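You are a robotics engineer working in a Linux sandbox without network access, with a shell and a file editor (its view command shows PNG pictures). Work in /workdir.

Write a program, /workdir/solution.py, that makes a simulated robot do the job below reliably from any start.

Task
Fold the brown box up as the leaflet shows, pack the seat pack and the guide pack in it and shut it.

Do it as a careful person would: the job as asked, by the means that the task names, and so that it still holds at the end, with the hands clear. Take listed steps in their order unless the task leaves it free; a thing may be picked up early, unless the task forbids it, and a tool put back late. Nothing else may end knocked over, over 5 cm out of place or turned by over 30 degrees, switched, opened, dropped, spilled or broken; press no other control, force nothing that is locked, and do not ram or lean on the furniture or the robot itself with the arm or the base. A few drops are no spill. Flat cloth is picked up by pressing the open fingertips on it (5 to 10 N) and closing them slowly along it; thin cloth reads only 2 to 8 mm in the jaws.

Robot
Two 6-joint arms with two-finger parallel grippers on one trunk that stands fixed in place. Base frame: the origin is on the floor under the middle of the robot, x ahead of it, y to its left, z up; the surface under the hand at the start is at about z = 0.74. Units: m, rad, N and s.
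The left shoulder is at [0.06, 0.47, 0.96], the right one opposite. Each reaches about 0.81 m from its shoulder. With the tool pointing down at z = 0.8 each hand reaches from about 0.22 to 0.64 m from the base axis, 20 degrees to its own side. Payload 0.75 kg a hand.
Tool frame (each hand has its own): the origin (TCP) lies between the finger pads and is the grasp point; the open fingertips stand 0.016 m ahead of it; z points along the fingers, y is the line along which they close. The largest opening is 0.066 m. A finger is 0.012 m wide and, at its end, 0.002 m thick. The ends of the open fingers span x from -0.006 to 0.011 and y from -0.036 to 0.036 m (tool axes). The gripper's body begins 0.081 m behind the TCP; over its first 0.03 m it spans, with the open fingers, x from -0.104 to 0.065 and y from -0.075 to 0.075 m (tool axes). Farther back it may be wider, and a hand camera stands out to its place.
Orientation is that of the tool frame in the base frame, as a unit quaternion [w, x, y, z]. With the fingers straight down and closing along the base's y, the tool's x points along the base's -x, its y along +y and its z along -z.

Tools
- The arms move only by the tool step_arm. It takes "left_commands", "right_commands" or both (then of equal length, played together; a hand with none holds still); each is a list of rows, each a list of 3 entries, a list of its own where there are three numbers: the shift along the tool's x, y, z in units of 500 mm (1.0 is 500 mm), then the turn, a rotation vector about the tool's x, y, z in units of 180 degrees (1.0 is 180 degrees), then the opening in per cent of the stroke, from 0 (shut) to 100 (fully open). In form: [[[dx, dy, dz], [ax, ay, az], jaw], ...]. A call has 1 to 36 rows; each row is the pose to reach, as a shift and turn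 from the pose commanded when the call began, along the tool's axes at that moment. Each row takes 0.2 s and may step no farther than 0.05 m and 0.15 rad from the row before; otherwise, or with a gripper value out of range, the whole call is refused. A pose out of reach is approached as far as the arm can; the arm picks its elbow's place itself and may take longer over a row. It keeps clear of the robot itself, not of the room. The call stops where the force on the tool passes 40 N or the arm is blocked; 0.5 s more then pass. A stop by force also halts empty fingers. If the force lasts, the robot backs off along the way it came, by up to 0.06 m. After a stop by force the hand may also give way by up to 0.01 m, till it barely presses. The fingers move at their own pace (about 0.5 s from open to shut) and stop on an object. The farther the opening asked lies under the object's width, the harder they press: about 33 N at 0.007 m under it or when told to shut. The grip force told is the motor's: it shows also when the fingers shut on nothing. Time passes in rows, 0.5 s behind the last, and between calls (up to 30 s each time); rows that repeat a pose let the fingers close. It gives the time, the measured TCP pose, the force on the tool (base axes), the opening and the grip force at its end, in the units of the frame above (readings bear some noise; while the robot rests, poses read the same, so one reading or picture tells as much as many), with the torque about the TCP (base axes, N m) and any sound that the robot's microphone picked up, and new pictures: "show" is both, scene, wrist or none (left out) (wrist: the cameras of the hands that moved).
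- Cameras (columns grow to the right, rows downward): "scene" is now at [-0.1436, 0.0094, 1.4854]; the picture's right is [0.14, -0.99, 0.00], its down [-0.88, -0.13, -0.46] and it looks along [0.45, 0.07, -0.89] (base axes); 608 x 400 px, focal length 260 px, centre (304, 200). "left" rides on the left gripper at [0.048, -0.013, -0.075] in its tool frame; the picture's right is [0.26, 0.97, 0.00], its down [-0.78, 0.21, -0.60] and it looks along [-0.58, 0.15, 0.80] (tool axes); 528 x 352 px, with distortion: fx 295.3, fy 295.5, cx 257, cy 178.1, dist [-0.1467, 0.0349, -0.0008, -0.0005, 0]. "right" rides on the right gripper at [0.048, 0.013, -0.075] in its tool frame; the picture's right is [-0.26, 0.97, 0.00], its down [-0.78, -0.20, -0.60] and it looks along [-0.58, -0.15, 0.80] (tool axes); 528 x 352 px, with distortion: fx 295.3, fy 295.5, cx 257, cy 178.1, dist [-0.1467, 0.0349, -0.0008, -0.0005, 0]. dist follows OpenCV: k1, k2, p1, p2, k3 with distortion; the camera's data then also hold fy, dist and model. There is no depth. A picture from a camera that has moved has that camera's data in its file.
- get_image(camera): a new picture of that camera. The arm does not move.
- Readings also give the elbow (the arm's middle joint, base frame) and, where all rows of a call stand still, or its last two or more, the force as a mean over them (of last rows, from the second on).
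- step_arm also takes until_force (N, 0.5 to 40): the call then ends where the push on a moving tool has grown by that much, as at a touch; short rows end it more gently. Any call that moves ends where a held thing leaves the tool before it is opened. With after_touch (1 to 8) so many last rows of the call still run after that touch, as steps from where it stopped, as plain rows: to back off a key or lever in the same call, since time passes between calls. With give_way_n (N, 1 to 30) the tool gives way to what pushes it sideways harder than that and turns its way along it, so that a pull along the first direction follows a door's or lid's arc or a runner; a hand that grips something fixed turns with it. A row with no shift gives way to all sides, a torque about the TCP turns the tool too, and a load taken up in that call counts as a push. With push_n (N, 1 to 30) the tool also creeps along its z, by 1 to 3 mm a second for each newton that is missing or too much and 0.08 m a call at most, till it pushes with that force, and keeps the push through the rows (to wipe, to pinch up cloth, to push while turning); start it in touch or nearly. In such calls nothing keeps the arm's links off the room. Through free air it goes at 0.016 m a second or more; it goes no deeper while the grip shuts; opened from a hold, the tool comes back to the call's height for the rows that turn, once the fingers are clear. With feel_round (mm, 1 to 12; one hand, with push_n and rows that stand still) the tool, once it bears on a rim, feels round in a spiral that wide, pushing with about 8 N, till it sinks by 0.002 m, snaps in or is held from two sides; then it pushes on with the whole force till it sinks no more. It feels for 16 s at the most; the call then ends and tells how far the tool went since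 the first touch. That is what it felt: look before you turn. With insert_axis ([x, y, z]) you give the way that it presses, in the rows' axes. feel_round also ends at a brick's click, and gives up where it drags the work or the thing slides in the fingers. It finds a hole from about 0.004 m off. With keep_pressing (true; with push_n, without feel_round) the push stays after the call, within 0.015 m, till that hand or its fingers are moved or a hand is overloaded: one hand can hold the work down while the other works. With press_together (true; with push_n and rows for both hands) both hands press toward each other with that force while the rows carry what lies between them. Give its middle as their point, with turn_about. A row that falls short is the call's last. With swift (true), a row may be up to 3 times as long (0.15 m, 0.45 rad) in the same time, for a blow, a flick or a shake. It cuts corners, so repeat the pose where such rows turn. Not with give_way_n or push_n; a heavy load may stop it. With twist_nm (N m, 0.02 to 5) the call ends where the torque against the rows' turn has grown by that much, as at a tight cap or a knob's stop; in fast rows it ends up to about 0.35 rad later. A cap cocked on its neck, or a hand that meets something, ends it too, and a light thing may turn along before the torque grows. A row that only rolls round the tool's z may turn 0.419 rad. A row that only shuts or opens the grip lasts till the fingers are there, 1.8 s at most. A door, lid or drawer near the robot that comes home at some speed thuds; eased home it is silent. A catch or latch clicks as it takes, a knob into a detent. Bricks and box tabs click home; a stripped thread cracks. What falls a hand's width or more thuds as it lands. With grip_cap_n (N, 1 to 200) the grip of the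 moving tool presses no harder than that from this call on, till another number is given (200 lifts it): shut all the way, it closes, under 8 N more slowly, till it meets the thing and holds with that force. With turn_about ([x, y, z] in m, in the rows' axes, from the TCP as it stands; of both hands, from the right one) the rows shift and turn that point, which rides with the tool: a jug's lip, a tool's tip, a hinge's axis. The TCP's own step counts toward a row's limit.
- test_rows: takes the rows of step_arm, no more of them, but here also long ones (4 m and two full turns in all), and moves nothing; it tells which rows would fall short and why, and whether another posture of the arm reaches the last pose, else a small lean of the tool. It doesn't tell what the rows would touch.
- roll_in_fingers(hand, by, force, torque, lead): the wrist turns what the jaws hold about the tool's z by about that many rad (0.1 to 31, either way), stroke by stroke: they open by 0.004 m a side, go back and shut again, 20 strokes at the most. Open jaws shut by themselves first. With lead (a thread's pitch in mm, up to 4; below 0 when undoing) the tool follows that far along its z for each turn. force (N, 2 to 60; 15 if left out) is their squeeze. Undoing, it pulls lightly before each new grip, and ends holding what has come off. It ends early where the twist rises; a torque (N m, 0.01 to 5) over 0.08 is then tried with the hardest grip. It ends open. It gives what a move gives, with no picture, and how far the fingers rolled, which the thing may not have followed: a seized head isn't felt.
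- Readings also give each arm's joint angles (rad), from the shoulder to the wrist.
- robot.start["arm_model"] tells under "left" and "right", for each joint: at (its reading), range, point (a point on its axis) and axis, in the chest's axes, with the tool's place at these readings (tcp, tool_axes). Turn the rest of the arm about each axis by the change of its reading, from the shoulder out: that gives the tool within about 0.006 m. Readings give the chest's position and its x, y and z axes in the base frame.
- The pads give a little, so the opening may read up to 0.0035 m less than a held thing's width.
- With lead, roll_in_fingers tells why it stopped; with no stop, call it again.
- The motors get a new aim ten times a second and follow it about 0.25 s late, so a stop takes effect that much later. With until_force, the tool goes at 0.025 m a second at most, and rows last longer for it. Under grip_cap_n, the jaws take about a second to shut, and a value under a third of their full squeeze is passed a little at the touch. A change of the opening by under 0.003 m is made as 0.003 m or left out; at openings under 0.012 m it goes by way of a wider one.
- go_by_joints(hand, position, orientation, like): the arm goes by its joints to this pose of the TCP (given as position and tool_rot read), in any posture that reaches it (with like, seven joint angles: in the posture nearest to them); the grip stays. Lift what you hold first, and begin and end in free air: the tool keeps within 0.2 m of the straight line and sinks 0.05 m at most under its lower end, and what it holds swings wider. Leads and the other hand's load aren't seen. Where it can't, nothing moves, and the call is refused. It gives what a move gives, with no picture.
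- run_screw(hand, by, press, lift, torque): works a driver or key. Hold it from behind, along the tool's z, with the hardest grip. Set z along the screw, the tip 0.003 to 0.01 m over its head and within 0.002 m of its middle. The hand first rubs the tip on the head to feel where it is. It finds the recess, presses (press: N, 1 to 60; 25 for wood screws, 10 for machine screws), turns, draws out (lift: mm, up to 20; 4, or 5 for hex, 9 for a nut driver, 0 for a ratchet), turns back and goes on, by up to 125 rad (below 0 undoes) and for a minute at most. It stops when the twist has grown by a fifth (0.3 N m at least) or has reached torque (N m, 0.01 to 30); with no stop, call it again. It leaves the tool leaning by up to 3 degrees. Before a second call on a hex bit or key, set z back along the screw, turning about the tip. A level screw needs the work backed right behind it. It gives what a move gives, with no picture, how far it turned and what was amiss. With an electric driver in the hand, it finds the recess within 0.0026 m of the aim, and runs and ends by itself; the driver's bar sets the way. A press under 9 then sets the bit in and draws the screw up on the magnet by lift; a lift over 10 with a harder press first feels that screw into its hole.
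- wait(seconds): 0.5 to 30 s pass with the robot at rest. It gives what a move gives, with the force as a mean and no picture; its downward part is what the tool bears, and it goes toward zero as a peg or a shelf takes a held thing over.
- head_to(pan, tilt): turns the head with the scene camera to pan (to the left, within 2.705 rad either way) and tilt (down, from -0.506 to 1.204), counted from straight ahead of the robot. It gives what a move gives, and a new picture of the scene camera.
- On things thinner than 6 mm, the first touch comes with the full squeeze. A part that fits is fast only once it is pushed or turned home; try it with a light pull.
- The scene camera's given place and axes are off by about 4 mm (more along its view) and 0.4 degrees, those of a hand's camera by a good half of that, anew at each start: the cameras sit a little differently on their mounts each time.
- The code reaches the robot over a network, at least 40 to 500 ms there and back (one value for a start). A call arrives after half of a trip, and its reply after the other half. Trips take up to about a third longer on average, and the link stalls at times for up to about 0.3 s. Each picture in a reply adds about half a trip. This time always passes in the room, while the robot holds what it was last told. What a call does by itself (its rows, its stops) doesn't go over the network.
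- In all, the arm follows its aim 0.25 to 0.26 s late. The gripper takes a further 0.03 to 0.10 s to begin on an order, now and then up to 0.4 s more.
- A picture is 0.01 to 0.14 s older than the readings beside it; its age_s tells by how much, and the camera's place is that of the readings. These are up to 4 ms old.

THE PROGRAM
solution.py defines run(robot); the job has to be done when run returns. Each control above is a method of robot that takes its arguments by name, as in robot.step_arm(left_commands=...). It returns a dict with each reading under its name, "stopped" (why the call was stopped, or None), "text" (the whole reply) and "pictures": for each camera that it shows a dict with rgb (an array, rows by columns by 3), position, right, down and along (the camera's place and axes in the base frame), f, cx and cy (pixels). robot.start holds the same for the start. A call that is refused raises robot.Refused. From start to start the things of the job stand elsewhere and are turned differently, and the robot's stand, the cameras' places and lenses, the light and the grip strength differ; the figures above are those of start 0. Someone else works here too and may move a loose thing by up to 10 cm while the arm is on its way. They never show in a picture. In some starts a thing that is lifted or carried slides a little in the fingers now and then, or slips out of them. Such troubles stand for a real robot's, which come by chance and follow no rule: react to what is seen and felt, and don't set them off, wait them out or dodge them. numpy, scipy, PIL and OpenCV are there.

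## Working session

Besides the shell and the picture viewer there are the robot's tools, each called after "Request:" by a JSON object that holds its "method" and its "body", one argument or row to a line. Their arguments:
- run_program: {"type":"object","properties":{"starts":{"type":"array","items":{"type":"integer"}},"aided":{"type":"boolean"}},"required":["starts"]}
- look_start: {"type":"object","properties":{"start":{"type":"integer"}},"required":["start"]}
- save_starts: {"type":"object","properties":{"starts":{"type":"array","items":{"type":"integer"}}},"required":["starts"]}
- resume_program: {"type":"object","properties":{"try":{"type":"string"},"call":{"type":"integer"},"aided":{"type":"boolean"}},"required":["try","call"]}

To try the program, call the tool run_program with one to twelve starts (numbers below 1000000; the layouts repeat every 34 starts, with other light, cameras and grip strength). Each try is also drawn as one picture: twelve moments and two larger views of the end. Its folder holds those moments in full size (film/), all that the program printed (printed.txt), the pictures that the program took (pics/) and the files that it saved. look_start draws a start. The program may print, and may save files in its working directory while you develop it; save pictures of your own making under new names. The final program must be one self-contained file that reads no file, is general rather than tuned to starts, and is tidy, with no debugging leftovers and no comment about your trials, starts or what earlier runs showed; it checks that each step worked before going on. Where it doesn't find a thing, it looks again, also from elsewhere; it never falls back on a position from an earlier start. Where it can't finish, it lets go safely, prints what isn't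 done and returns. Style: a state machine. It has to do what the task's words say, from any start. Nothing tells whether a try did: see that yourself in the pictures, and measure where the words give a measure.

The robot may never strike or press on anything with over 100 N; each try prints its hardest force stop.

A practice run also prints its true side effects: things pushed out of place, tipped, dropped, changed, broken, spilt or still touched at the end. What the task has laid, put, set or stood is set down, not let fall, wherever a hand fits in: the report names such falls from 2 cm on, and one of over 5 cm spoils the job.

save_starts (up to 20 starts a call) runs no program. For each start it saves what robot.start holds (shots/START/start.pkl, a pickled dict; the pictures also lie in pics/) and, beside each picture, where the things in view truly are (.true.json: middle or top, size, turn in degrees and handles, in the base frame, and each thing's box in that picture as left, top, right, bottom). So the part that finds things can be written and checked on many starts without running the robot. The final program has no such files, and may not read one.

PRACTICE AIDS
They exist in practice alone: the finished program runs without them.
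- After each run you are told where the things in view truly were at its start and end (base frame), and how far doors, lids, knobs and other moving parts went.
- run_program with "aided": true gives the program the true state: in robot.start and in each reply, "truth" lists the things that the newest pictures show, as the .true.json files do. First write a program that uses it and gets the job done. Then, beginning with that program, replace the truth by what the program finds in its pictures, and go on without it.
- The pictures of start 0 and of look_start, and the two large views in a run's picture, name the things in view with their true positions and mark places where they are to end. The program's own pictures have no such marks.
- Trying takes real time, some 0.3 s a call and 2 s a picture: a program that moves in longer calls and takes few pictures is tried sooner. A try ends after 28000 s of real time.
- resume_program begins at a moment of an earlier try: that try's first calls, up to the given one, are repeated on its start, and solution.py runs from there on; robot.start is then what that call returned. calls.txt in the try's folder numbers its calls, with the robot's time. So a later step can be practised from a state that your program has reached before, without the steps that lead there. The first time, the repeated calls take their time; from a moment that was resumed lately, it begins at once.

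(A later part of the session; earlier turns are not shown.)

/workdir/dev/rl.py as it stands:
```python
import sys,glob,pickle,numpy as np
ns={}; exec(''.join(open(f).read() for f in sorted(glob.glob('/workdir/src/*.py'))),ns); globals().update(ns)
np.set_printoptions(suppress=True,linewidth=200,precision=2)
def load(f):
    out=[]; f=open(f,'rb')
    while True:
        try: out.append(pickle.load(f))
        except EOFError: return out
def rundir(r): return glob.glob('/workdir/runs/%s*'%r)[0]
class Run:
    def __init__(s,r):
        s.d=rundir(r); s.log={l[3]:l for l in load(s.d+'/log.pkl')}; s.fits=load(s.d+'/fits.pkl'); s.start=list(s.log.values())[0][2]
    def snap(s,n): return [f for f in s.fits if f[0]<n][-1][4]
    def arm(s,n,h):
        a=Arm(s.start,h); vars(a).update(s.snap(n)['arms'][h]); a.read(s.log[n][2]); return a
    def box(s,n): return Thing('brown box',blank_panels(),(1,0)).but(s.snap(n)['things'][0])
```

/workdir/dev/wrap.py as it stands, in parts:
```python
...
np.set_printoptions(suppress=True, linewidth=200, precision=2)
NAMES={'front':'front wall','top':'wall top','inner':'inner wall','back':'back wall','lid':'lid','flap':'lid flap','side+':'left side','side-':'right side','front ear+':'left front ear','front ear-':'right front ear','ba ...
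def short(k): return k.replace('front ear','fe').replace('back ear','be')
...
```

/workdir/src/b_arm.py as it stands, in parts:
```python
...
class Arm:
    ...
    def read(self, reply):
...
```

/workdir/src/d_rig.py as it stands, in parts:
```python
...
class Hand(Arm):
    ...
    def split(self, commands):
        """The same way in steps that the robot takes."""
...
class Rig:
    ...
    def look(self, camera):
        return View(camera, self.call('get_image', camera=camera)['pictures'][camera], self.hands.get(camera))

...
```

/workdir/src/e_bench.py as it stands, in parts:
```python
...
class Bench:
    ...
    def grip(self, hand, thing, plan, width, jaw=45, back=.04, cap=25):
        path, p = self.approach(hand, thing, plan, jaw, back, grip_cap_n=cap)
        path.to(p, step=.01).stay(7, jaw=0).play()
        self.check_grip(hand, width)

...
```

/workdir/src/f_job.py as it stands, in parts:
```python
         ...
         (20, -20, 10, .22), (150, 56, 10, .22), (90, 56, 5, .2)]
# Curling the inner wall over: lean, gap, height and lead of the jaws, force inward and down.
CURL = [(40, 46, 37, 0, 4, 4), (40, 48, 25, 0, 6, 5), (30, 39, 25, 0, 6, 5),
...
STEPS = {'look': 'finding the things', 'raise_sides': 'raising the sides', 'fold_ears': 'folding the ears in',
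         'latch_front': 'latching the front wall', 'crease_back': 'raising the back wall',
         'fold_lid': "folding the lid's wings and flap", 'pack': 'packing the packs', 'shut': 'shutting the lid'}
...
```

```bash
cd /workdir; sed -n '/^## 194 fold_ears/,/^## 403/p' runs/061_start6/out.txt | cut -c1-170 | grep -v "fold_ears.crease\|grip.approach\|crease.grip\|crease.release"
```

```text
## 194 fold_ears t 420 real 456  
  m 195 press.approach r[-0.9 -18.6 40.1] e[-1 -2 -1] F[-0 2 -5] w66.0  
 v 197 press.approach brown sr ok 0.99/228 s0 moved[1 0 -0] err[1.5 2.6 0.3] fe- 6/-10 |  
  m 198 slide.press r[1.2 -7.1 2.2] e[1 3 0] F[-0 -1 -17] w65.8  
  m 199 slide.drag r[-9.5 -66.5 1.9] e[-2 0 -0] F[2 -2 -11] w66.0 box[386 -192 1]  
  m 200 slide.drag r[-9.5 -66.6 2.0] e[-0 -0 0] F[-0 -0 -12] w66.0  
 v 201 slide.drag brown s ok 0.99/137 s0 moved[0 1 -0] err[1.8 2.9 0.4] fe- 6/-10 |  
  m 202 slide.lift r[1.9 -7.1 71.9] e[1 1 -0] F[1 0 2] w66.0  
 v 204 fold_ears.slide brown sr ok 0.98/239 s0 moved[-0 -1 0] err[1.8 2.8 0.3] fe- 6/-10 |  
  m 205 fold_ears.watch r[-55.6 -260.1 197.8] e[-3 -1 -1] F[1 -0 3] w66.0  
  m 206 press.approach l[-4.3 180.4 30.0] e[-4 5 -6] F[1 -3 -1] w65.8  
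 v 208 press.approach brown sl ok 0.90/246 s2 moved[0 -1 -0] err[2.1 1.9 0.3] fe- 6/-10 |  
  m 209 fold_ears.press l[0.1 152.2 4.0] e[0 1 -0] F[-0 -0 -13] w65.8 box[387 -195 1]  
  m 242 fold_ears.lift l[-1.4 155.2 71.5] e[-0 0 -3] F[-1 2 2] w65.8  
  m 244 fold_ears.watch l[-45.2 342.9 196.0] e[-1 1 -2] F[-2 2 11] w65.8  
## 244 crease_front t 600 real 695  
  m 245 press.approach r[-0.6 -18.8 41.3] e[-1 -2 -0] F[0 1 -3] w65.5  
 v 247 press.approach brown sr ok 0.98/240 s1 moved[-1 1 -0] err[2.6 2.2 0.3]  |  
  m 248 slide.press r[-0.1 -10.8 1.6] e[-0 -1 -0] F[-0 0 -16] w65.5  
  m 249 slide.drag r[-3.2 -1.8 1.8] e[-3 -131 0] F[1 1 -8] w65.5 box[380 -184 0]  STOP stopped in row 3 (right hand): the force on the tool passed 
crease_front: the right hand was stopped: stopped in row 3 (right hand): the force on the tool passed its limit at 40 N (the readings are from after the stop); the comman
## 249 recover t 611 real 708  
  m 250 let_go.release r[0.5 -10.7 56.4] e[4 -0 5] F[-2 -1 1] w65.5  
  m 251 let_go.lift r[3.7 -13.7 184.6] e[3 -3 6] F[-2 -1 1] w65.5  
  m 252 survey.watch r[-44.4 -261.9 202.8] e[1 -2 4] F[-1 -0 -4] w65.5  
 v 255 recover.survey brown slr ok 0.98/621 s3 moved[-3 8 0] err[2.5 2.7 0.3]  |  
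## 255 look t 619 real 721  
## 257 crease_front t 625 real 725  
  m 258 press.approach r[-0.9 -17.2 41.2] e[-1 -0 -0] F[2 3 -9] w65.5  
 v 260 press.approach brown sr ok 0.99/235 s0 moved[0 0 -0] err[2.3 2.7 0.3]  |  
  m 261 slide.press r[0.2 -9.3 1.7] e[0 1 -0] F[-0 -0 -14] w65.5  
  m 262 slide.drag r[2.3 120.9 1.5] e[-1 -2 -0] F[-1 4 -12] w65.8 box[382 -57 2]  
  m 263 slide.drag r[2.4 121.1 1.5] e[0 0 0] F[-1 -1 -13] w65.8  
 v 264 slide.drag brown s ok 0.97/144 s0 moved[-1 -3 2] err[1.5 2.3 0.2]  |  
  m 265 slide.lift r[0.1 -6.1 68.2] e[-1 1 -3] F[-1 -2 6] w65.5  
 v 267 crease_front.slide brown sr ok 0.98/249 s0 moved[-0 -1 0] err[1.5 2.6 0.3]  |  
  m 268 crease_front.watch r[-57.1 -319.2 195.9] e[-2 -1 -3] F[-2 -1 5] w65.5  
  m 272 crease_front.grip l[-82.4 46.8 14.5] e[0 1 -3] F[1 -2 -10] w2.1  
  m 273 crease_front.tip_over l[-82.1 73.4 36.8] e[1 -2 2] F[1 0 3] w2.1 box[380 -26 0] front 46 top 6 inner 4 fe+ 85 tilt 56 
  m 275 crease_front.tip_over l[-82.0 47.3 16.9] e[1 1 -1] F[-2 3 13] w2.1 box[383 -56 2] front 24 top 1 inner 1 
  m 276 crease_front.release l[-88.7 46.5 66.1] e[-2 1 -1] F[-0 0 6] w22.9  
  m 277 survey.watch l[-34.1 323.1 200.0] e[-3 2 2] F[-1 1 4] w65.8  
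 v 280 crease_front.survey brown slr ok 0.97/660 s4 moved[0 1 1] err[0.3 2.0 0.7]  |  
## 280 roll_front t 675 real 803  
  m 281 press.approach r[-20.4 -28.4 40.0] e[-0 0 0] F[3 5 -6] w65.5  
 v 283 press.approach brown sr ok 0.95/177 s1 moved[0 0 -0] err[0.9 2.4 0.2]  |  
  m 284 roll_front.press r[-19.5 -11.5 3.4] e[1 0 -0] F[-0 -1 -11] w65.5  
  m 285 roll_front.approach l[-31.2 199.9 52.3] e[-1 0 0] F[1 -2 -3] w16.1  
 v 287 roll_front.approach brown sl ok 0.96/165 s1 moved[-0 -0 0] err[1.3 2.1 0.3]  |  
  m 288 roll_front l[-30.1 162.0 20.0] e[-0 2 -2] F[-0 -2 -6] w16.1  
  m 289 roll_front l[-30.1 154.7 33.7] e[-0 1 -1] F[2 -6 -3] w18.7 front 33 
  m 290 roll_front l[-29.4 145.0 45.0] e[1 1 -1] F[2 -6 -4] w25.2 front 42 top 4 inner 4 
  m 291 roll_front l[-29.6 133.2 54.4] e[1 -0 -1] F[-0 -3 0] w28.9 front 51 top 6 inner 5 
  m 292 roll_front l[-29.8 130.1 56.3] e[1 -0 -1] F[-0 -3 -0] w32.5 front 53 
  m 293 roll_front l[-30.2 120.8 61.8] e[1 -0 0] F[-1 -2 -3] w35.1 front 61 
  m 294 roll_front l[-30.9 111.3 64.0] e[-0 -1 0] F[0 -3 -2] w38.0 front 69 
  m 295 roll_front l[-30.1 102.2 64.5] e[-0 -0 -0] F[2 -7 -2] w40.8 front 76 fe+ 87 
  m 296 roll_front l[-30.2 89.3 65.1] e[-0 0 -1] F[3 -9 -7] w40.8 front 86 fe+ 89 fe- 89 
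  m 297 roll_front l[-31.1 80.5 63.1] e[-1 1 -2] F[3 -10 -9] w40.6 front 91 top 9 inner 7 fe+ 91 
  m 298 roll_front l[-30.6 69.6 58.2] e[-1 2 -4] F[2 -7 -6] w40.8 top 22 inner 12 fe+ 97 fe- 100 
  m 299 roll_front l[-30.5 62.6 52.7] e[-2 2 -6] F[1 -5 -7] w40.8 top 38 
  m 300 roll_front l[-30.3 55.2 38.4] e[-0 0 -2] F[2 -11 -5] w44.7 top 62 inner 16 fe+ 100 fe- 105 
  m 301 roll_front l[-30.8 54.8 34.6] e[-1 -1 -0] F[0 -6 -13] w39.0 inner 33 fe- 99 
  m 304 roll_front l[-31.0 58.3 31.3] e[-1 -1 -1] F[-1 -3 -2] w28.1 box[382 -59 3] top 59 inner 63 side+ 86 fe+ 94 fe- 94 STOP stopped in row 4 (left hand): the held thin
  m 305 roll_front l[-30.9 62.8 30.3] e[-1 -1 1] F[-4 -0 8] w16.1 inner 94 
  m 306 roll_front l[-30.9 66.6 30.0] e[-1 -2 1] F[-3 2 8] w8.6 box[382 -60 2] top 66 inner 114 side+ 88 side- 88 fe+ 90 fe- 90 
## 306 latch_front t 727 real 878  
  m 307 latch_front l[-31.2 66.6 30.1] e[-0 -0 0] F[-0 -0 -1] w8.6  
  m 308 latch_front l[-30.9 66.2 29.6] e[0 -0 12] F[2 -3 -12] w8.8 top 64 
  m 309 latch_front l[-30.7 66.0 28.8] e[0 -0 11] F[2 -4 -14] w9.1  
  m 310 latch_front l[-30.4 65.9 28.1] e[0 -0 11] F[3 -5 -15] w9.1  
  m 311 latch_front l[-30.9 66.3 28.1] e[-0 0 -0] F[-2 2 -0] w9.1 inner 116 
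  m 312 latch_front.lift r[-17.2 -13.5 70.3] e[3 2 7] F[-2 -3 -1] w65.5 box[383 -60 4]  tilt 2 
  m 313 latch_front r[57.3 62.9 80.4] e[2 3 10] F[0 1 -2] w14.0  tilt 2 
 v 315 latch_front brown sr ok 0.85/171 s12 moved[3 -6 3] err[2.9 0.3 0.7] top 54/64 fe- 85/90 |  tilt 2 
  m 316 latch_front r[58.0 67.2 62.3] e[3 1 10] F[0 2 -3] w0.0  tilt 2 
  m 317 latch_front r[55.6 66.3 55.4] e[3 1 10] F[0 2 -2] w0.0  tilt 2 
  m 318 latch_front r[55.2 66.2 52.9] e[3 1 9] F[-0 1 -1] w0.0  tilt 2 
  m 319 latch_front r[53.1 65.9 53.3] e[1 1 6] F[-1 -0 -0] w0.0  tilt 2 
  m 320 latch_front r[50.7 63.3 47.7] e[-2 -1 0] F[-1 1 -5] w0.0  tilt 2 
  m 321 latch_front r[49.6 62.8 44.7] e[-3 -2 -3] F[-2 1 -8] w0.0 box[382 -61 4]  tilt 3 
  m 322 latch_front r[49.4 62.8 44.6] e[-3 -2 -3] F[-2 3 -15] w0.0  tilt 3 
  m 323 latch_front l[-33.3 74.8 29.6] e[-2 2 -3] F[-2 2 2] w8.6 box[380 -60 4]  tilt 3 
  m 324 latch_front l[-34.2 75.8 28.2] e[-1 1 -1] F[-0 0 -3] w8.6  tilt 3 
  m 325 latch_front l[-34.6 75.9 28.0] e[-0 0 -0] F[-0 0 -6] w8.6  tilt 3 
  m 326 latch_front l[-34.7 76.0 28.1] e[-0 0 0] F[-0 0 -7] w8.6  tilt 3 
  m 327 latch_front r[57.6 -38.3 108.3] e[3 2 8] F[1 1 -4] w0.0 box[379 -58 4]  tilt 3 
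  m 328 latch_front.release l[-54.9 75.7 83.6] e[2 -3 11] F[-4 5 4] w32.5 box[371 -62 7] front 52 top 36 inner 69 side+ 84 side- 86 fe+ 86 fe- 87 
  m 329 survey.watch l[-17.1 322.4 204.6] e[0 -0 6] F[-2 2 9] w65.5  
  m 330 survey.watch r[-75.8 -314.5 200.9] e[-1 -0 2] F[-3 -2 2] w66.0  
 v 333 latch_front.survey brown slr ok 0.97/603 s12 moved[-14 0 2] err[1.2 2.0 -0.0]  |  
latch_front: the front wall has not latched
## 333 recover t 780 real 962  
 v 336 recover.survey brown slr ok 0.97/581 s0 moved[-1 0 0] err[0.7 2.1 0.0]  |  
## 336 look t 780 real 967  
## 338 crease_front t 787 real 970  
  m 339 press.approach r[0.2 -15.2 42.0] e[0 2 1] F[2 3 -10] w66.0  
 v 341 press.approach brown sr ok 0.98/262 s0 moved[1 -0 -0] err[1.6 2.3 0.1]  |  
  m 342 slide.press r[0.8 -8.6 2.0] e[1 1 0] F[-2 -2 -11] w65.3  
  m 343 slide.drag r[11.4 -2.9 2.1] e[-2 -3 0] F[2 5 -14] w66.0 box[380 -55 3] front 50 
  m 344 slide.drag r[11.4 -2.9 2.1] e[-0 -0 -0] F[0 0 -15] w66.0  
 v 345 slide.drag brown s ok 0.99/173 s1 moved[-3 2 3] err[0.5 3.6 0.5]  |  
  m 346 slide.drag r[4.4 -11.9 1.9] e[-2 -2 -0] F[3 1 -10] w66.0  
  m 347 slide.drag r[4.4 -12.2 1.9] e[0 -0 -0] F[-0 0 -15] w66.0  
 v 348 slide.drag brown s ok 0.97/173 s1 moved[-1 1 2] err[0.5 3.7 0.4]  |  
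  m 349 slide.lift r[2.8 -12.6 69.1] e[-0 -1 -3] F[-1 -2 8] w66.0  
 v 351 crease_front.slide brown sr ok 0.97/308 s1 moved[1 -1 0] err[1.0 3.4 0.4] top 39/36 |  
  m 352 crease_front.watch r[-62.5 -316.6 198.8] e[-2 1 0] F[-0 -1 -1] w66.0  
## 352 roll_front t 814 real 1010  
  m 353 press.approach r[-19.1 -28.6 40.5] e[1 0 1] F[2 4 -6] w66.0  
 v 355 press.approach brown sr ok 0.96/215 s1 moved[-0 -0 -0] err[0.9 3.2 0.4] top 39/36 |  
  m 356 roll_front.press r[-17.9 -11.5 3.8] e[2 1 0] F[-2 -2 -13] w65.8  
  m 357 roll_front.approach l[-32.0 117.8 84.0] e[-2 2 -3] F[3 -6 -2] w57.7  
 v 359 roll_front.approach brown sl ok 0.97/178 s0 moved[-1 -1 -0] err[1.4 3.6 0.3] top 39/36 | box[381 -56 3]  
  m 360 roll_front l[-31.3 49.4 55.9] e[-1 -1 1] F[-0 -3 -2] w58.0 front 91 fe- 91 
  m 361 roll_front l[-32.6 54.8 35.2] e[-3 0 -5] F[1 -5 -3] w45.8 box[381 -58 3] front 84 fe- 89 
  m 362 roll_front l[-33.8 56.2 29.3] e[-4 0 -5] F[0 -5 -8] w36.4 top 40 inner 78 
  m 363 roll_front l[-34.2 59.0 26.5] e[-4 -0 -5] F[-2 1 6] w26.0 front 88 top 43 inner 94 
  m 364 roll_front l[-34.4 62.1 25.3] e[-4 -2 -4] F[-3 1 7] w17.2 top 48 inner 109 side+ 86 
  m 365 roll_front l[-34.1 65.8 24.5] e[-4 -2 -4] F[-0 1 1] w8.6 front 91 top 58 inner 121 
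## 365 latch_front t 846 real 1056  
  m 366 latch_front l[-34.1 65.7 24.3] e[0 -0 -0] F[0 -2 -5] w8.3 side+ 88 
  m 367 latch_front l[-34.2 65.7 24.2] e[-0 0 -0] F[1 -2 -6] w8.3 top 60 
  m 368 latch_front.lift r[-18.4 -15.0 59.5] e[-0 -1 -4] F[-1 -2 2] w66.0 inner 119 
  m 369 latch_front r[55.2 57.3 67.8] e[0 -3 -2] F[-2 -2 1] w25.5  
 v 371 latch_front brown sr ok 0.91/169 s1 moved[-1 -4 1] err[0.5 2.3 0.5] top 55/61 fe- 85/90 | fe+ 90 
  m 372 latch_front r[56.7 66.6 53.3] e[2 1 1] F[-0 1 -0] w0.0  
  m 373 latch_front r[53.1 65.4 48.7] e[-1 -0 -3] F[-1 -0 0] w0.0  
  m 374 latch_front r[55.0 66.9 56.4] e[-0 1 2] F[1 2 -1] w0.0  
  m 375 latch_front r[56.2 67.1 47.8] e[1 2 0] F[-1 -1 -1] w0.0  
  m 376 latch_front r[56.1 66.7 47.8] e[1 1 0] F[-1 2 -12] w0.0 side- 88 
  m 377 latch_front r[55.9 66.2 47.6] e[1 1 0] F[-2 2 -13] w0.0 top 65 inner 115 
  m 378 latch_front r[55.9 65.7 46.6] e[1 0 -1] F[-3 1 -16] w0.0 top 73 inner 107 
  m 379 latch_front l[-33.3 69.2 21.9] e[-0 -0 -1] F[-1 1 -4] w8.8 top 80 inner 101 heard: click, click
  m 380 latch_front r[57.3 -40.1 95.8] e[2 -0 -4] F[-1 -1 2] w0.0  
  m 381 latch_front.release l[-57.9 68.7 65.3] e[-1 -1 -1] F[-1 2 3] w32.8  
  m 382 survey.watch l[-21.9 321.8 198.4] e[-1 -0 -0] F[-1 1 5] w65.8  
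  m 383 survey.watch r[-62.3 -317.3 197.6] e[-0 -1 -1] F[-0 -1 -1] w66.0  
 v 386 latch_front.survey brown slr ok 0.97/815 s13 moved[1 -1 0] err[1.3 1.7 0.7] top 64/78 inner 124/100 side+ 86/89 fe- 85/90 |  
## 386 crease_back t 888 real 1122  
  m 390 clamp.grip r[1.3 68.7 22.7] e[1 1 -0] F[1 1 -1] w8.6 box[382 -60 3] top 78 inner 102 
  m 391 crease_back.steer r[4.3 16.0 22.5] e[1 1 -1] F[1 -0 -8] w8.6 box[384 -112 -0]  
  m 392 crease_back.tip_over r[1.0 -88.9 143.1] e[0 1 3] F[0 -1 0] w9.4 box[382 -191 -0] back 81 be+ 89 be- 89 tilt 81 
  m 394 crease_back.tip_over r[1.2 67.6 24.0] e[1 -0 1] F[-2 -1 7] w8.6 box[382 -114 -1] top 72 inner 109 back 37 be+ 87 be- 86 
  m 395 crease_back.release r[-10.2 66.4 66.9] e[-0 -1 -5] F[-2 -1 7] w32.0 box[373 -100 0] front 78 top 49 inner 76 tilt 14 
  m 396 survey.watch l[-45.0 320.7 197.5] e[-1 1 -1] F[-1 1 4] w65.8  tilt 15 
  m 397 survey.watch r[-45.3 -319.0 200.7] e[-0 1 2] F[2 0 -10] w65.8 box[373 -95 0] front 53 top 45 inner 70 side+ 84 side- 86 tilt 35 
 v 400 crease_back.survey brown slr FAIL 0.39/646 s61 moved[0 0 0] err[11.4 -14.9 0.1] front 90/53 top 76/45 inner 104/70 back 0/36 | fe+ 85 fe- 87 tilt 35 
crease_back: the brown box is not where it was
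## 400 recover t 935 real 1194  tilt 35 
 v 403 recover.survey brown slr FAIL 0.39/686 s80 moved[0 0 0] err[11.4 -14.9 0.1] front 90/53 top 76/45 inner 104/70 back 0/36 |  tilt 35 
## 403 look t 935 real 1199  tilt 35 
```

```bash
cd /workdir; cat > /tmp/f.py <<'E'
exec(open('/workdir/dev/rl.py').read())
r=Run('061_start6')
for n in [78,79,80,82,83,112,113,114,115,116,145,146,147,148,149,162,163,164,172,173,174,175,176,184,185,198,199,200,248,249]:
    name,k,q,_=r.log[n]
    if 'right_contact_force' in q: print(n,name,len(k.get('right_commands',[])),q['right_contact_force'],q['right_moment'],np.round(q['right_joint angles'],2))
print(r.log[185][2]['text'][:1500])
E
python3 /tmp/f.py
```

```text
78 step_arm 10 [17.1, 14.8, 14.3] [-0.28, 0.78, -0.09] [ 0.72  0.95  0.    1.07  0.17  1.12 -1.42]
79 step_arm 28 [14.6, 11.2, 13.2] [-0.17, 0.26, 0.24] [ 0.66  0.62  0.    1.74  0.19  0.72 -1.02]
80 step_arm 2 [1.3, 3.3, 11.0] [0.07, -0.45, -0.1] [ 0.67  0.62  0.    1.74  0.18  0.72 -1.02]
82 step_arm 18 [-6.9, -10.1, 14.7] [-0.19, -0.12, -0.18] [ 0.67  0.6   0.    1.78  0.18  0.69 -0.9 ]
83 step_arm 2 [1.2, 1.7, 11.0] [0.2, -0.64, -0.22] [ 0.67  0.6   0.    1.78  0.18  0.69 -0.9 ]
112 step_arm 14 [0.6, 0.6, 17.6] [0.08, 0.64, -0.03] [ 0.7   0.89  0.    1.18 -0.02  1.11 -0.84]
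113 step_arm 7 [10.8, 9.7, 19.4] [-0.24, 1.05, -0.02] [ 0.7   0.88  0.    1.21 -0.01  1.1  -0.84]
114 step_arm 8 [14.3, 10.8, 15.0] [-0.18, 0.72, -0.13] [ 0.78  0.74  0.    1.49 -0.26  0.79 -0.59]
115 step_arm 11 [12.3, 6.5, 13.8] [0.41, 0.23, 0.14] [ 0.91  0.67  0.    1.77 -1.08  0.57  0.29]
116 step_arm 4 [8.9, 5.4, 15.2] [-0.08, -0.07, -0.05] [ 0.92  0.68  0.    1.77 -1.1   0.57  0.32]
145 step_arm 14 [2.3, 2.2, 12.5] [0.09, -0.84, 0.16] [ 0.92  0.59  0.    1.79 -0.04  0.77 -0.6 ]
146 step_arm 7 [0.1, -3.1, 19.3] [0.18, -0.91, 0.17] [ 0.92  0.59  0.    1.79 -0.04  0.77 -0.61]
147 step_arm 8 [-12.0, -10.1, 24.2] [0.23, -0.89, -0.07] [ 0.82  0.7   0.    1.58  0.16  1.07 -0.84]
148 step_arm 11 [-18.8, -10.9, 26.5] [0.1, -0.6, -0.14] [ 0.71  0.93  0.    1.21  0.33  1.54 -0.96]
149 step_arm 4 [1.5, 1.4, 3.2] [-0.02, 0.03, -0.03] [ 0.71  0.94  0.    1.2   0.33  1.55 -0.96]
162 step_arm 10 [-1.5, 0.0, 10.5] [0.4, -0.52, -0.15] [ 0.7   0.75  0.    1.48  0.16  0.84 -0.93]
163 step_arm 6 [17.4, 8.1, 13.6] [-0.37, -0.23, 0.08] [ 0.74  0.7   0.    1.59  0.16  0.78 -0.9 ]
164 step_arm 3 [0.1, -0.3, 10.4] [0.35, -0.68, -0.16] [ 0.74  0.7   0.    1.59  0.15  0.78 -0.9 ]
172 step_arm 14 [7.1, 8.2, 15.4] [-0.26, -0.44, 0.09] [ 0.9   0.61  0.    1.76 -0.04  0.79 -0.61]
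173 step_arm 7 [-1.9, -2.1, 19.8] [0.03, -0.65, 0.12] [ 0.89  0.62  0.    1.74 -0.04  0.81 -0.63]
174 step_arm 8 [-10.7, -9.3, 20.2] [0.18, -0.8, -0.06] [ 0.8   0.71  0.    1.55  0.16  1.08 -0.84]
175 step_arm 11 [-20.3, -12.5, 25.0] [0.12, -0.55, -0.1] [ 0.7   0.95  0.    1.18  0.33  1.56 -0.95]
176 step_arm 4 [-16.2, -10.3, 25.5] [-0.18, 0.43, -0.05] [ 0.7   0.96  0.    1.15  0.32  1.57 -0.95]
184 step_arm 10 [7.2, 7.2, 10.5] [0.08, -0.27, 0.01] [ 0.74  0.7   0.    1.59  0.17  0.78 -0.93]
185 step_arm 11 [-4.5, -5.0, -0.4] [0.31, -0.26, -0.1] [ 0.72  0.66  0.    1.66  0.18  0.75 -0.96]
198 step_arm 10 [12.9, 11.5, 13.5] [-0.2, 0.57, 0.03] [ 0.72  0.67  0.    1.65  0.18  0.75 -0.97]
199 step_arm 10 [9.8, 15.0, 15.5] [-0.23, 0.23, 0.28] [ 0.63  0.57  0.    1.85  0.21  0.67 -1.08]
200 step_arm 3 [1.7, 1.8, 14.1] [-0.01, -0.07, -0.08] [ 0.63  0.57  0.    1.85  0.2   0.67 -1.08]
248 step_arm 10 [7.1, 5.4, 9.5] [0.05, -0.14, -0.05] [ 0.62  0.55  0.    1.88  0.22  0.65 -1.09]
249 step_arm 18 [4.0, 6.2, 1.9] [-0.18, 0.18, 0.12] [ 0.65  0.56  0.    1.87  0.22  0.65 -1.06]
time_s: 402.7
left_position: [0.3052, 0.4197, 1.018]
left_tool_rot: [0.005, 0.276, 0.961, 0.01]
left_contact_force: [2.7, -0.9, 3.9]
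left_moment: [0.13, 0.39, 0.03]
left_width: 0.0658
left_gripper_force: 0.0
left_joint angles: [0.22, -0.356, 0.0, 2.075, -0.021, 1.412, -0.339]
left_elbow: [0.0129, 0.481, 1.262]
right_position: [0.3957, -0.1448, 0.7582]
right_tool_rot: [0.044, -0.7, 0.71, 0.057]
right_contact_force: [-4.5, -5.0, -0.4]
right_moment: [0.31, -0.26, -0.1]
right_width: 0.0658
right_gripper_force: 0.1
right_joint angles: [0.719, 0.661, 0.0, 1.66, 0.175, 0.749, -0.963]
right_elbow: [0.2339, -0.318, 1.1601]
right joints allow a turn about the tool's z of: [4.014, -2.094]
chest position: [-0.0, 0.0001, 0.96]
chest axes: [[1.0, 0.0, 0.0001], [0.0, 1.0, 0.0], [-0.0001, 0.0, 1.0]]
head pan, tilt: [-0.056, 0.808]
stops so far: 2, the hardest at 40 N
stopped in row 4 (right hand): the force on the tool passed its limit at 40 N (the readings are from after the stop); the commanded pose is now the measured one
```

```bash
cd /workdir; cat > /tmp/f.py <<'E'
exec(open('/workdir/dev/rl.py').read())
def ang(q,names=('front wall','wall top','inner wall','back wall')):
    T={t['name'].replace('brown box ',''):t for t in q.get('truth',[])}
    return ' '.join('%s %.1f'%(n[:5],T[n]['now']) for n in names if n in T)+(' tilt %s'%T['brown box']['tilt'] if 'brown box' in T else '')
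for run,a,b in (('061_start6',376,397),('056_start0',262,312)):
    r=Run(run)
    for n in range(a,b):
        if n not in r.log: continue
        name,k,q,_=r.log[n]
        if name!='get_image': print(n,name,[x[0] for x in k if 'commands' in x],k.get('grip_cap_n',''),ang(q),'w',q['left_width'],q['right_width'],q['left_gripper_force'],q['right_gripper_force'],[l for l in q['text'].split('\n') if 'heard' in l])
r=Run('061_start6')
for t in r.log[386][2]['truth']:
    if 'inner' in t['name'] or t['name']=='brown box': print(t)
E
python3 /tmp/f.py
```

```text
376 step_arm ['r']  front 90.5 wall  61.2 inner 118.2 back  -0.1 tilt 0 w 0.0083 0.0 13.1 9.6 []
377 step_arm ['r']  front 90.5 wall  64.9 inner 114.8 back  -0.0 tilt 0 w 0.0086 0.0 13.3 9.4 []
378 step_arm ['r']  front 90.4 wall  73.4 inner 106.8 back  -0.4 tilt 0 w 0.0086 0.0 14.1 9.5 []
379 step_arm ['l'] 5 front 90.4 wall  79.6 inner 100.8 back  -0.4 tilt 0 w 0.0088 0.0 13.3 9.1 ['heard: click, click']
380 step_arm ['r']  front 89.6 wall  79.8 inner 100.6 back  -0.2 tilt 0 w 0.0088 0.0 14.3 9.2 []
381 step_arm ['l']  front 89.4 wall  78.4 inner 100.4 back  -0.1 tilt 0 w 0.0328 0.0 0.0 9.0 []
382 step_arm ['l']  front 89.4 wall  78.4 inner 100.4 back  -0.1 tilt 0 w 0.0658 0.0 0.0 9.4 []
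383 step_arm ['r']  front 89.4 wall  78.4 inner 100.4 back  -0.1 tilt 0 w 0.0658 0.066 0.0 0.0 []
387 step_arm ['r'] 200 front 89.4 wall  78.4 inner 100.4 back  -0.1 tilt 0 w 0.0658 0.033 0.1 0.0 []
390 step_arm ['r']  front 89.6 wall  77.9 inner 102.5 back  -0.0 tilt 0 w 0.0658 0.0086 0.1 20.7 []
391 step_arm ['r']  front 89.8 wall  77.8 inner 102.6 back  0.0 tilt 0 w 0.0658 0.0086 0.1 21.1 []
392 step_arm ['r']  front 90.6 wall  77.8 inner 102.6 back  80.8 tilt 81 w 0.0658 0.0094 0.0 21.0 []
393 wait []  front 90.6 wall  77.8 inner 102.6 back  81.1 tilt 81 w 0.0658 0.0094 0.1 21.3 []
394 step_arm ['r']  front 89.9 wall  71.5 inner 108.6 back  37.0 tilt 0 w 0.0658 0.0086 0.0 21.3 []
395 step_arm ['r']  front 78.3 wall  48.7 inner 75.5 back  36.0 tilt 14 w 0.0658 0.032 0.1 0.8 []
396 step_arm ['l']  front 77.9 wall  48.6 inner 75.1 back  35.9 tilt 15 w 0.0658 0.032 0.1 1.2 []
262 step_arm ['l']  front 85.7 wall  6.1 inner 5.2 back  0.1 tilt 0 w 0.0422 0.066 0.0 1.1 []
263 step_arm ['l']  front 90.7 wall  8.3 inner 6.5 back  0.1 tilt 0 w 0.0422 0.066 0.1 0.4 []
264 step_arm ['l']  front 91.7 wall  21.3 inner 12.4 back  0.1 tilt 0 w 0.0422 0.066 0.1 0.5 []
265 step_arm ['l']  front 91.7 wall  33.7 inner 12.4 back  0.1 tilt 0 w 0.0423 0.066 0.2 0.2 []
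266 step_arm ['l']  front 91.9 wall  56.5 inner 14.7 back  0.1 tilt 0 w 0.0459 0.066 1.7 0.3 []
267 step_arm ['l']  front 91.7 wall  51.0 inner 41.8 back  0.1 tilt 0 w 0.0377 0.066 3.6 0.2 []
268 step_arm ['l']  front 90.9 wall  39.8 inner 78.4 back  0.1 tilt 0 w 0.0279 0.066 8.2 0.8 []
269 step_arm ['l']  front 90.7 wall  42.8 inner 103.9 back  0.1 tilt 0 w 0.0177 0.066 15.5 1.0 []
270 step_arm ['l']  front 90.6 wall  53.7 inner 121.3 back  0.1 tilt 0 w 0.0092 0.066 12.0 0.4 []
271 step_arm ['l'] 7 front 90.5 wall  54.3 inner 120.4 back  0.1 tilt 0 w 0.0094 0.066 7.8 0.7 []
272 step_arm ['l']  front 90.6 wall  57.8 inner 120.5 back  0.1 tilt 0 w 0.0095 0.066 5.3 0.7 []
273 step_arm ['l']  front 90.6 wall  59.9 inner 119.4 back  0.1 tilt 0 w 0.0088 0.066 5.4 0.6 []
274 step_arm ['r']  front 90.6 wall  60.2 inner 119.1 back  0.0 tilt 0 w 0.0088 0.0658 5.1 0.1 []
275 step_arm ['r'] 10 front 90.6 wall  60.3 inner 119.0 back  -0.0 tilt 0 w 0.0088 0.0333 5.3 0.1 []
278 step_arm ['r']  front 90.6 wall  60.4 inner 119.0 back  -0.0 tilt 0 w 0.0088 0.0 5.0 25.9 []
279 step_arm ['r']  front 90.6 wall  60.4 inner 119.0 back  -0.0 tilt 0 w 0.0088 0.0 5.9 25.8 []
280 step_arm ['r']  front 90.6 wall  60.4 inner 119.0 back  -0.0 tilt 0 w 0.0088 0.0 4.8 25.7 []
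281 step_arm ['r']  front 90.6 wall  60.5 inner 118.9 back  -0.5 tilt 0 w 0.0088 0.0 5.1 26.0 []
282 step_arm ['r']  front 90.5 wall  61.6 inner 117.9 back  -0.5 tilt 0 w 0.0088 0.0 5.6 26.1 []
283 step_arm ['r']  front 90.3 wall  65.7 inner 114.1 back  -0.5 tilt 0 w 0.009 0.0 5.3 25.4 []
284 step_arm ['r']  front 90.0 wall  80.6 inner 99.9 back  -0.3 tilt 0 w 0.0092 0.0 6.2 25.7 ['heard: click, click']
285 step_arm ['r']  front 89.5 wall  81.0 inner 99.5 back  -0.1 tilt 0 w 0.0092 0.0 5.9 26.0 []
286 step_arm ['l']  front 89.4 wall  79.5 inner 99.4 back  -0.1 tilt 0 w 0.0332 0.0 0.0 26.6 []
287 step_arm ['l']  front 89.4 wall  79.5 inner 99.4 back  -0.1 tilt 0 w 0.066 0.0 0.0 25.9 []
288 step_arm ['r']  front 89.4 wall  79.5 inner 99.4 back  -0.1 tilt 0 w 0.066 0.066 0.0 0.0 []
292 step_arm ['r'] 200 front 89.4 wall  79.5 inner 99.4 back  -0.1 tilt 0 w 0.066 0.033 0.1 0.1 []
295 step_arm ['r']  front 89.6 wall  79.3 inner 101.2 back  -0.2 tilt 0 w 0.066 0.0083 0.0 32.9 []
296 step_arm ['r']  front 89.7 wall  79.3 inner 101.2 back  -0.0 tilt 0 w 0.066 0.0083 0.0 33.0 []
297 step_arm ['r']  front 90.6 wall  79.0 inner 101.5 back  83.7 tilt 84 w 0.066 0.0087 0.1 32.9 []
298 wait []  front 90.6 wall  78.8 inner 101.7 back  84.2 tilt 84 w 0.066 0.0087 0.1 33.1 []
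299 step_arm ['r']  front 89.7 wall  76.2 inner 104.2 back  38.7 tilt 0 w 0.066 0.0083 0.1 33.3 []
300 step_arm ['r']  front 89.6 wall  74.7 inner 104.0 back  38.4 tilt 0 w 0.066 0.0333 0.1 0.1 []
301 step_arm ['r']  front 89.6 wall  74.7 inner 104.0 back  38.4 tilt 0 w 0.066 0.066 0.0 0.0 []
305 step_arm ['l'] 200 front 89.6 wall  74.7 inner 104.0 back  38.4 tilt 0 w 0.033 0.066 0.2 0.0 []
308 step_arm ['l']  front 89.8 wall  74.0 inner 106.3 back  37.7 tilt 0 w 0.0083 0.066 32.9 0.0 []
309 step_arm ['l']  front 89.8 wall  73.9 inner 106.3 back  37.7 tilt 0 w 0.0083 0.066 32.7 0.1 []
310 step_arm ['r'] 25 front 89.8 wall  73.9 inner 106.4 back  37.7 tilt 0 w 0.0083 0.0309 33.1 0.0 []
{'name': 'brown box', 'centre': [0.381, -0.059, 0.742], 'size': [0.163, 0.143, 0.003], 'yaw': -177.0, 'tilt': 0, 'foot_top_z': [0.74, 0.743]}
{'name': 'brown box inner wall', 'centre': [0.377, 0.005, 0.765], 'handles': [[0.377, 0.005, 0.752]], 'moves': 'turns', 'axis': [1.0, 0.06, 0.0], 'pivot': [0.377, 0.006, 0.786], 'now': 100.4, 'shut_open': [90.0, 0.0]}
```

```bash
cd /workdir; sed -n '/^## 267 roll_front/,/^## 408/p' runs/061_start12/out.txt | cut -c1-170
```

```text
## 267 roll_front t 590 real 815  
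  m 268 press.approach r[-19.2 -28.4 40.7] e[1 0 1] F[1 1 2] w65.9  
 v 270 press.approach brown sr ok 0.88/128 s0 moved[0 0 -0] err[2.4 -1.7 -0.4]  |  
  m 271 roll_front.press r[-17.6 -13.4 2.6] e[2 -1 -1] F[-1 -0 -12] w65.9  
  m 272 roll_front.approach l[-26.5 198.0 56.5] e[4 -1 2] F[2 -5 -4] w15.9  
 v 274 roll_front.approach brown sl ok 0.90/136 s3 moved[-0 -1 -0] err[3.0 -1.8 -0.4]  |  
  m 275 roll_front l[-28.3 158.8 23.8] e[2 -0 0] F[2 -5 -9] w15.9  
  m 276 roll_front l[-27.1 151.5 37.9] e[3 -0 1] F[2 -5 -1] w21.5 box[382 -57 3] front 36 
  m 277 roll_front l[-28.0 142.0 48.0] e[4 -1 0] F[-1 -3 -5] w26.3 front 44 top 4 inner 3 
  m 278 roll_front l[-29.7 129.9 57.5] e[4 -1 2] F[1 -6 -6] w31.8 front 53 top 6 inner 5 
  m 279 roll_front l[-30.6 121.0 61.8] e[3 -1 2] F[1 -6 -7] w34.8 front 60 
  m 280 roll_front l[-30.6 111.1 63.0] e[3 -2 1] F[2 -8 -6] w40.0 front 68 
  m 281 roll_front l[-30.8 103.5 64.2] e[2 0 1] F[2 -9 -8] w42.9 front 75 
  m 282 roll_front l[-30.7 88.6 65.9] e[2 -0 1] F[3 -9 -9] w42.9 front 85 fe- 89 
  m 283 roll_front l[-30.4 80.7 63.4] e[1 0 -0] F[3 -11 -12] w42.9 front 91 fe+ 90 
  m 284 roll_front l[-30.1 69.0 59.6] e[1 1 -0] F[2 -9 -12] w42.9 top 19 inner 12 fe+ 97 fe- 98 
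  m 285 roll_front l[-30.3 61.6 54.3] e[1 1 -1] F[1 -5 -5] w43.3 top 34 
  m 286 roll_front l[-30.2 52.8 39.6] e[-0 -2 -1] F[2 -9 -9] w46.2 top 61 fe+ 99 fe- 101 
  m 287 roll_front l[-30.5 53.0 36.6] e[-0 -3 2] F[0 -7 -13] w38.9 top 68 inner 21 
  m 289 roll_front l[-30.8 58.0 32.6] e[-1 -1 1] F[3 -5 -11] w26.6 top 92 side+ 90 side- 90 fe+ 94 fe- 94 STOP stopped in row 4 (left hand): the held thing left the tool;
roll_front: the right hand was stopped: stopped in row 1 (left hand): the held thing left the tool; the commanded pose is now the measured one
## 289 recover t 628 real 874  
  m 290 let_go.release l[-39.2 72.7 88.1] e[1 -1 9] F[-2 3 1] w32.9 front 52 top 49 inner 12 side+ 84 side- 86 fe+ 87 fe- 87 
  m 291 let_go.lift l[-40.2 72.4 190.3] e[-1 -0 12] F[-1 1 4] w32.9  
  m 292 let_go.release r[-16.3 -31.6 55.5] e[1 3 7] F[-3 -5 8] w65.9  
  m 293 let_go.lift r[-16.0 -30.7 186.5] e[0 1 8] F[-1 -1 1] w65.9  
  m 294 survey.watch l[-29.0 321.1 205.8] e[2 -1 7] F[-2 1 -1] w65.9  
  m 295 survey.watch r[-59.0 -317.1 204.5] e[-1 1 6] F[-1 1 -5] w65.9  
 v 298 recover.survey brown slr ok 0.88/618 s3 moved[-1 -2 0] err[2.6 -2.6 -0.3] top 36/49 inner 25/12 |  
## 298 look t 649 real 901  
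## 300 crease_front t 653 real 905  
  m 301 crease_front.watch r[-58.1 -317.6 198.9] e[0 -0 1] F[2 -0 0] w65.9  
## 301 roll_front t 655 real 907  
  m 302 press.approach r[-19.2 -29.8 40.3] e[1 -1 1] F[0 1 2] w65.9  
 v 304 press.approach brown sr ok 0.90/163 s0 moved[0 0 -0] err[2.3 -2.0 -0.4] top 37/49 inner 24/12 |  
  m 305 roll_front.press r[-18.9 -12.3 2.6] e[1 -0 -1] F[-1 -1 -14] w65.9  
  m 306 roll_front.approach l[-29.5 116.0 89.6] e[0 1 1] F[4 -8 -6] w57.7  
 v 308 roll_front.approach brown sl ok 0.86/133 s1 moved[-1 0 0] err[1.7 -1.7 -0.3] top 39/49 inner 22/12 |  
  m 309 roll_front l[-30.2 48.9 57.1] e[-0 -1 2] F[0 -6 -7] w58.1 front 90 
  m 310 roll_front l[-31.0 53.4 36.9] e[-1 -1 -4] F[3 -9 -8] w45.5 box[381 -60 3] front 87 top 67 inner 16 
  m 313 roll_front l[-32.1 53.7 31.7] e[-2 -3 -3] F[-1 -3 -1] w36.3 front 89 top 80 inner 20 side+ 88 side- 88 STOP stopped in row 4 (left hand): the held thing left the 
  m 316 roll_front l[-31.5 54.8 34.1] e[-2 -4 2] F[-1 -2 -4] w28.5 box[381 -61 3] top 87 STOP stopped in row 4 (left hand): the held thing left the tool; 
  m 317 roll_front l[-31.7 58.9 33.8] e[-2 -5 4] F[-0 -3 -0] w16.3 top 98 inner 41 side+ 90 side- 90 
  m 318 roll_front l[-31.9 60.6 35.0] e[-2 -7 6] F[-1 2 3] w12.9 inner 56 
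## 318 latch_front t 687 real 960  
  m 319 latch_front l[-32.2 59.3 36.2] e[-0 -1 1] F[1 -3 -2] w14.8 inner 47 
  m 320 latch_front l[-32.0 58.8 35.9] e[0 -0 12] F[2 -5 -15] w14.8  
  m 321 latch_front l[-31.9 58.9 34.5] e[0 0 11] F[1 -4 -11] w14.8 box[381 -63 3] inner 50 
  m 322 latch_front l[-31.6 58.8 32.7] e[0 -0 10] F[1 -3 -9] w14.8 inner 54 
  m 323 latch_front l[-33.2 60.0 32.5] e[-2 1 -0] F[-1 2 -1] w15.2  
  m 324 latch_front.lift r[-16.6 -12.3 73.3] e[3 4 10] F[-0 -1 1] w65.9 box[380 -62 4]  
  m 325 latch_front r[58.7 59.9 77.4] e[4 -0 7] F[0 1 -2] w23.7  
 v 327 latch_front brown sr ok 0.96/147 s2 moved[-2 -3 1] err[1.0 -1.4 -0.1] top 54/97 inner 118/53 side+ 86/90 side- 86/90 |  
  m 328 latch_front r[58.2 65.6 60.2] e[3 -0 8] F[2 3 -3] w0.0  
  m 329 latch_front r[56.8 66.6 55.4] e[4 0 8] F[2 4 -4] w0.0  
  m 330 latch_front r[55.1 66.2 51.3] e[4 0 6] F[0 1 -1] w0.0  
  m 331 latch_front r[54.3 66.4 51.3] e[3 1 4] F[-0 0 0] w0.0  
  m 332 latch_front r[50.5 63.7 44.8] e[-1 -2 -3] F[-1 1 -4] w0.0 top 97 
  m 333 latch_front r[49.7 63.5 44.0] e[-2 -2 -3] F[-1 2 -8] w0.0  tilt 2 
  m 334 latch_front r[49.2 63.6 43.5] e[-2 -2 -4] F[-1 2 -12] w0.0 inner 50 
  m 335 latch_front l[-32.0 64.6 36.6] e[-1 0 -0] F[-0 -0 -6] w15.5 inner 44 
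  m 336 latch_front l[-32.2 64.9 36.4] e[-0 0 -0] F[-1 0 -4] w15.5  
  m 337 latch_front l[-32.5 65.1 36.4] e[-0 0 0] F[-0 -1 -4] w15.5  
  m 338 latch_front l[-32.7 65.4 36.3] e[-0 0 -0] F[-1 0 -3] w15.2 inner 46 
  m 339 latch_front r[55.8 -34.9 108.9] e[1 5 9] F[-4 -5 7] w0.0 box[378 -62 4]  
  m 340 latch_front.release l[-55.7 63.4 91.3] e[-0 -4 10] F[1 -2 -6] w32.9 box[376 -72 6] front 52 top 57 inner 29 side+ 84 side- 86 
  m 341 survey.watch l[-23.6 319.8 206.4] e[-2 -2 8] F[-1 2 7] w65.9  
  m 342 survey.watch r[-60.9 -315.3 204.2] e[-1 2 6] F[-0 0 -5] w65.9  
 v 345 latch_front.survey brown slr ok 0.89/583 s10 moved[-3 -10 2] err[1.9 -2.1 -0.3] top 32/57 inner 55/29 |  
latch_front: the front wall has not latched
## 345 recover t 734 real 1033  
 v 348 recover.survey brown slr ok 0.84/590 s0 moved[-0 -0 0] err[1.8 -2.3 -0.3] top 32/57 inner 55/29 |  
## 348 look t 734 real 1037  
## 350 crease_front t 738 real 1039  
  m 351 press.approach r[-2.7 -16.4 40.9] e[-3 1 -1] F[1 -1 1] w65.9  
 v 353 press.approach brown sr ok 0.93/169 s0 moved[0 -0 0] err[1.7 -2.2 -0.3] top 32/57 inner 55/29 |  
  m 354 slide.press r[1.0 -10.8 1.9] e[1 -1 -0] F[-0 0 -15] w65.5  
  m 355 slide.drag r[10.4 10.4 1.9] e[1 -2 -0] F[1 6 -17] w65.9 box[385 -50 1]  
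  m 356 slide.drag r[10.4 10.4 1.9] e[0 -0 -0] F[0 0 -14] w65.9  
 v 357 slide.drag brown s ok 0.96/144 s0 moved[0 0 0] err[2.0 -2.4 -0.5] front 55/51 top 33/57 inner 54/28 |  
  m 358 slide.lift r[0.1 -11.5 68.8] e[-0 -0 -3] F[-2 -2 7] w65.9  
 v 360 crease_front.slide brown sr ok 0.94/204 s0 moved[-0 -0 0] err[1.7 -2.0 -0.2] front 55/51 top 34/57 inner 53/28 |  
  m 361 crease_front.watch r[-55.0 -317.7 198.5] e[-4 2 0] F[-1 -3 4] w65.9  
## 361 roll_front t 756 real 1072  
  m 362 press.approach r[-18.4 -28.6 38.0] e[2 0 -2] F[2 3 -6] w65.9  
 v 364 press.approach brown sr ok 0.94/173 s1 moved[0 0 -0] err[1.9 -1.7 -0.4] front 55/51 top 35/57 inner 52/28 |  
  m 365 roll_front.press r[-18.3 -12.6 2.8] e[2 -1 -1] F[-2 -2 -10] w65.9  
  m 366 roll_front.approach l[-30.8 116.8 86.5] e[-1 2 -2] F[2 -5 -4] w58.1  
 v 368 roll_front.approach brown sl ok 0.83/127 s1 moved[-1 -0 0] err[1.2 -1.8 -0.2] front 54/51 top 36/57 inner 51/28 |  
  m 369 roll_front l[-30.7 49.4 56.7] e[-1 -1 1] F[1 -7 -9] w58.5 front 88 
  m 370 roll_front l[-32.2 54.0 35.7] e[-2 -1 -5] F[3 -8 -7] w44.8 box[384 -52 1] front 86 top 60 
  m 371 roll_front l[-34.5 55.1 30.2] e[-4 -1 -5] F[-0 -3 -6] w36.6 top 72 inner 37 side+ 86 
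  m 374 roll_front l[-34.3 57.2 28.0] e[-4 -2 -4] F[-2 -0 3] w25.5 front 91 top 87 inner 42 side+ 89 side- 89 STOP stopped in row 4 (left hand): the held thing left the t
  m 377 roll_front l[-34.3 60.0 29.8] e[-4 -4 0] F[-2 -0 9] w15.2 box[384 -54 1] top 96 inner 58 STOP stopped in row 4 (left hand): the held thing left the tool; 
  m 378 roll_front l[-34.7 60.6 32.5] e[-5 -8 4] F[-1 2 7] w14.1  
## 378 latch_front t 787 real 1122  
  m 379 latch_front l[-35.9 60.9 32.1] e[-1 0 -0] F[1 -3 1] w14.8  
  m 380 latch_front l[-35.6 60.8 30.6] e[0 -0 10] F[0 -2 -8] w14.8  
  m 381 latch_front l[-35.6 60.3 29.1] e[0 -0 11] F[0 -1 -9] w15.5  
  m 382 latch_front l[-35.3 60.0 27.8] e[0 -0 11] F[2 -4 -10] w15.9  
  m 383 latch_front l[-37.1 62.2 27.9] e[-2 2 0] F[0 -0 -1] w15.5 box[382 -53 2] front 88 inner 60 
  m 384 latch_front.lift r[-16.8 -12.7 71.2] e[4 2 8] F[-2 -3 7] w65.9  
  m 385 latch_front r[57.9 60.6 79.5] e[3 1 10] F[-1 -1 -0] w26.3  
 v 387 latch_front brown sr ok 0.92/146 s3 moved[-3 -2 1] err[1.1 -1.7 -0.2] top 54/97 inner 118/61 side+ 86/90 side- 86/90 |  
  m 388 latch_front r[57.3 68.1 60.7] e[2 2 8] F[3 4 -4] w0.0  
  m 389 latch_front r[56.6 67.8 56.5] e[3 3 10] F[3 4 -5] w0.0  
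  m 390 latch_front r[55.1 66.7 52.3] e[3 3 8] F[3 4 -5] w0.0  
  m 391 latch_front r[54.3 64.8 49.9] e[2 2 2] F[1 2 -3] w0.0  
  m 392 latch_front r[51.5 61.1 43.3] e[-1 -2 -4] F[-1 1 -5] w0.0  tilt 2 
  m 393 latch_front r[51.3 61.1 43.0] e[-1 -2 -5] F[-2 1 -8] w0.0  tilt 2 
  m 394 latch_front r[51.3 61.0 42.8] e[-1 -2 -5] F[-1 3 -15] w0.0  tilt 2 
  m 395 latch_front l[-36.0 64.9 30.6] e[-2 1 -1] F[0 -1 -2] w15.5 box[380 -53 2] inner 58 
  m 396 latch_front l[-36.5 65.6 30.4] e[-1 1 -0] F[-0 -1 -4] w15.9  
  m 397 latch_front l[-36.7 66.1 30.1] e[-0 0 -0] F[-1 1 -3] w15.5  
  m 398 latch_front l[-36.9 66.5 29.6] e[-0 0 -0] F[-1 1 -3] w14.8 inner 61 
  m 399 latch_front r[54.7 -36.3 109.1] e[-0 4 9] F[-4 -5 6] w0.0 box[378 -52 2]  
  m 400 latch_front.release l[-57.4 65.1 85.4] e[1 -3 10] F[-2 2 3] w32.6 box[374 -58 4] front 52 top 57 inner 35 side+ 84 side- 86 
  m 401 survey.watch l[-32.3 318.5 207.8] e[0 -3 9] F[0 -0 -2] w65.9  
  m 402 survey.watch r[-51.8 -317.6 204.3] e[1 1 6] F[-1 -0 -6] w65.9  
 v 405 latch_front.survey brown slr ok 0.90/555 s11 moved[-7 -7 1] err[1.7 -3.0 -0.8] top 28/57 inner 69/35 |  
latch_front: the front wall has not latched
## 405 recover t 834 real 1204  
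 v 408 recover.survey brown slr ok 0.87/552 s2 moved[-0 0 0] err[1.6 -2.8 -0.8] top 29/57 inner 68/35 |  
## 408 look t 834 real 1208  
```

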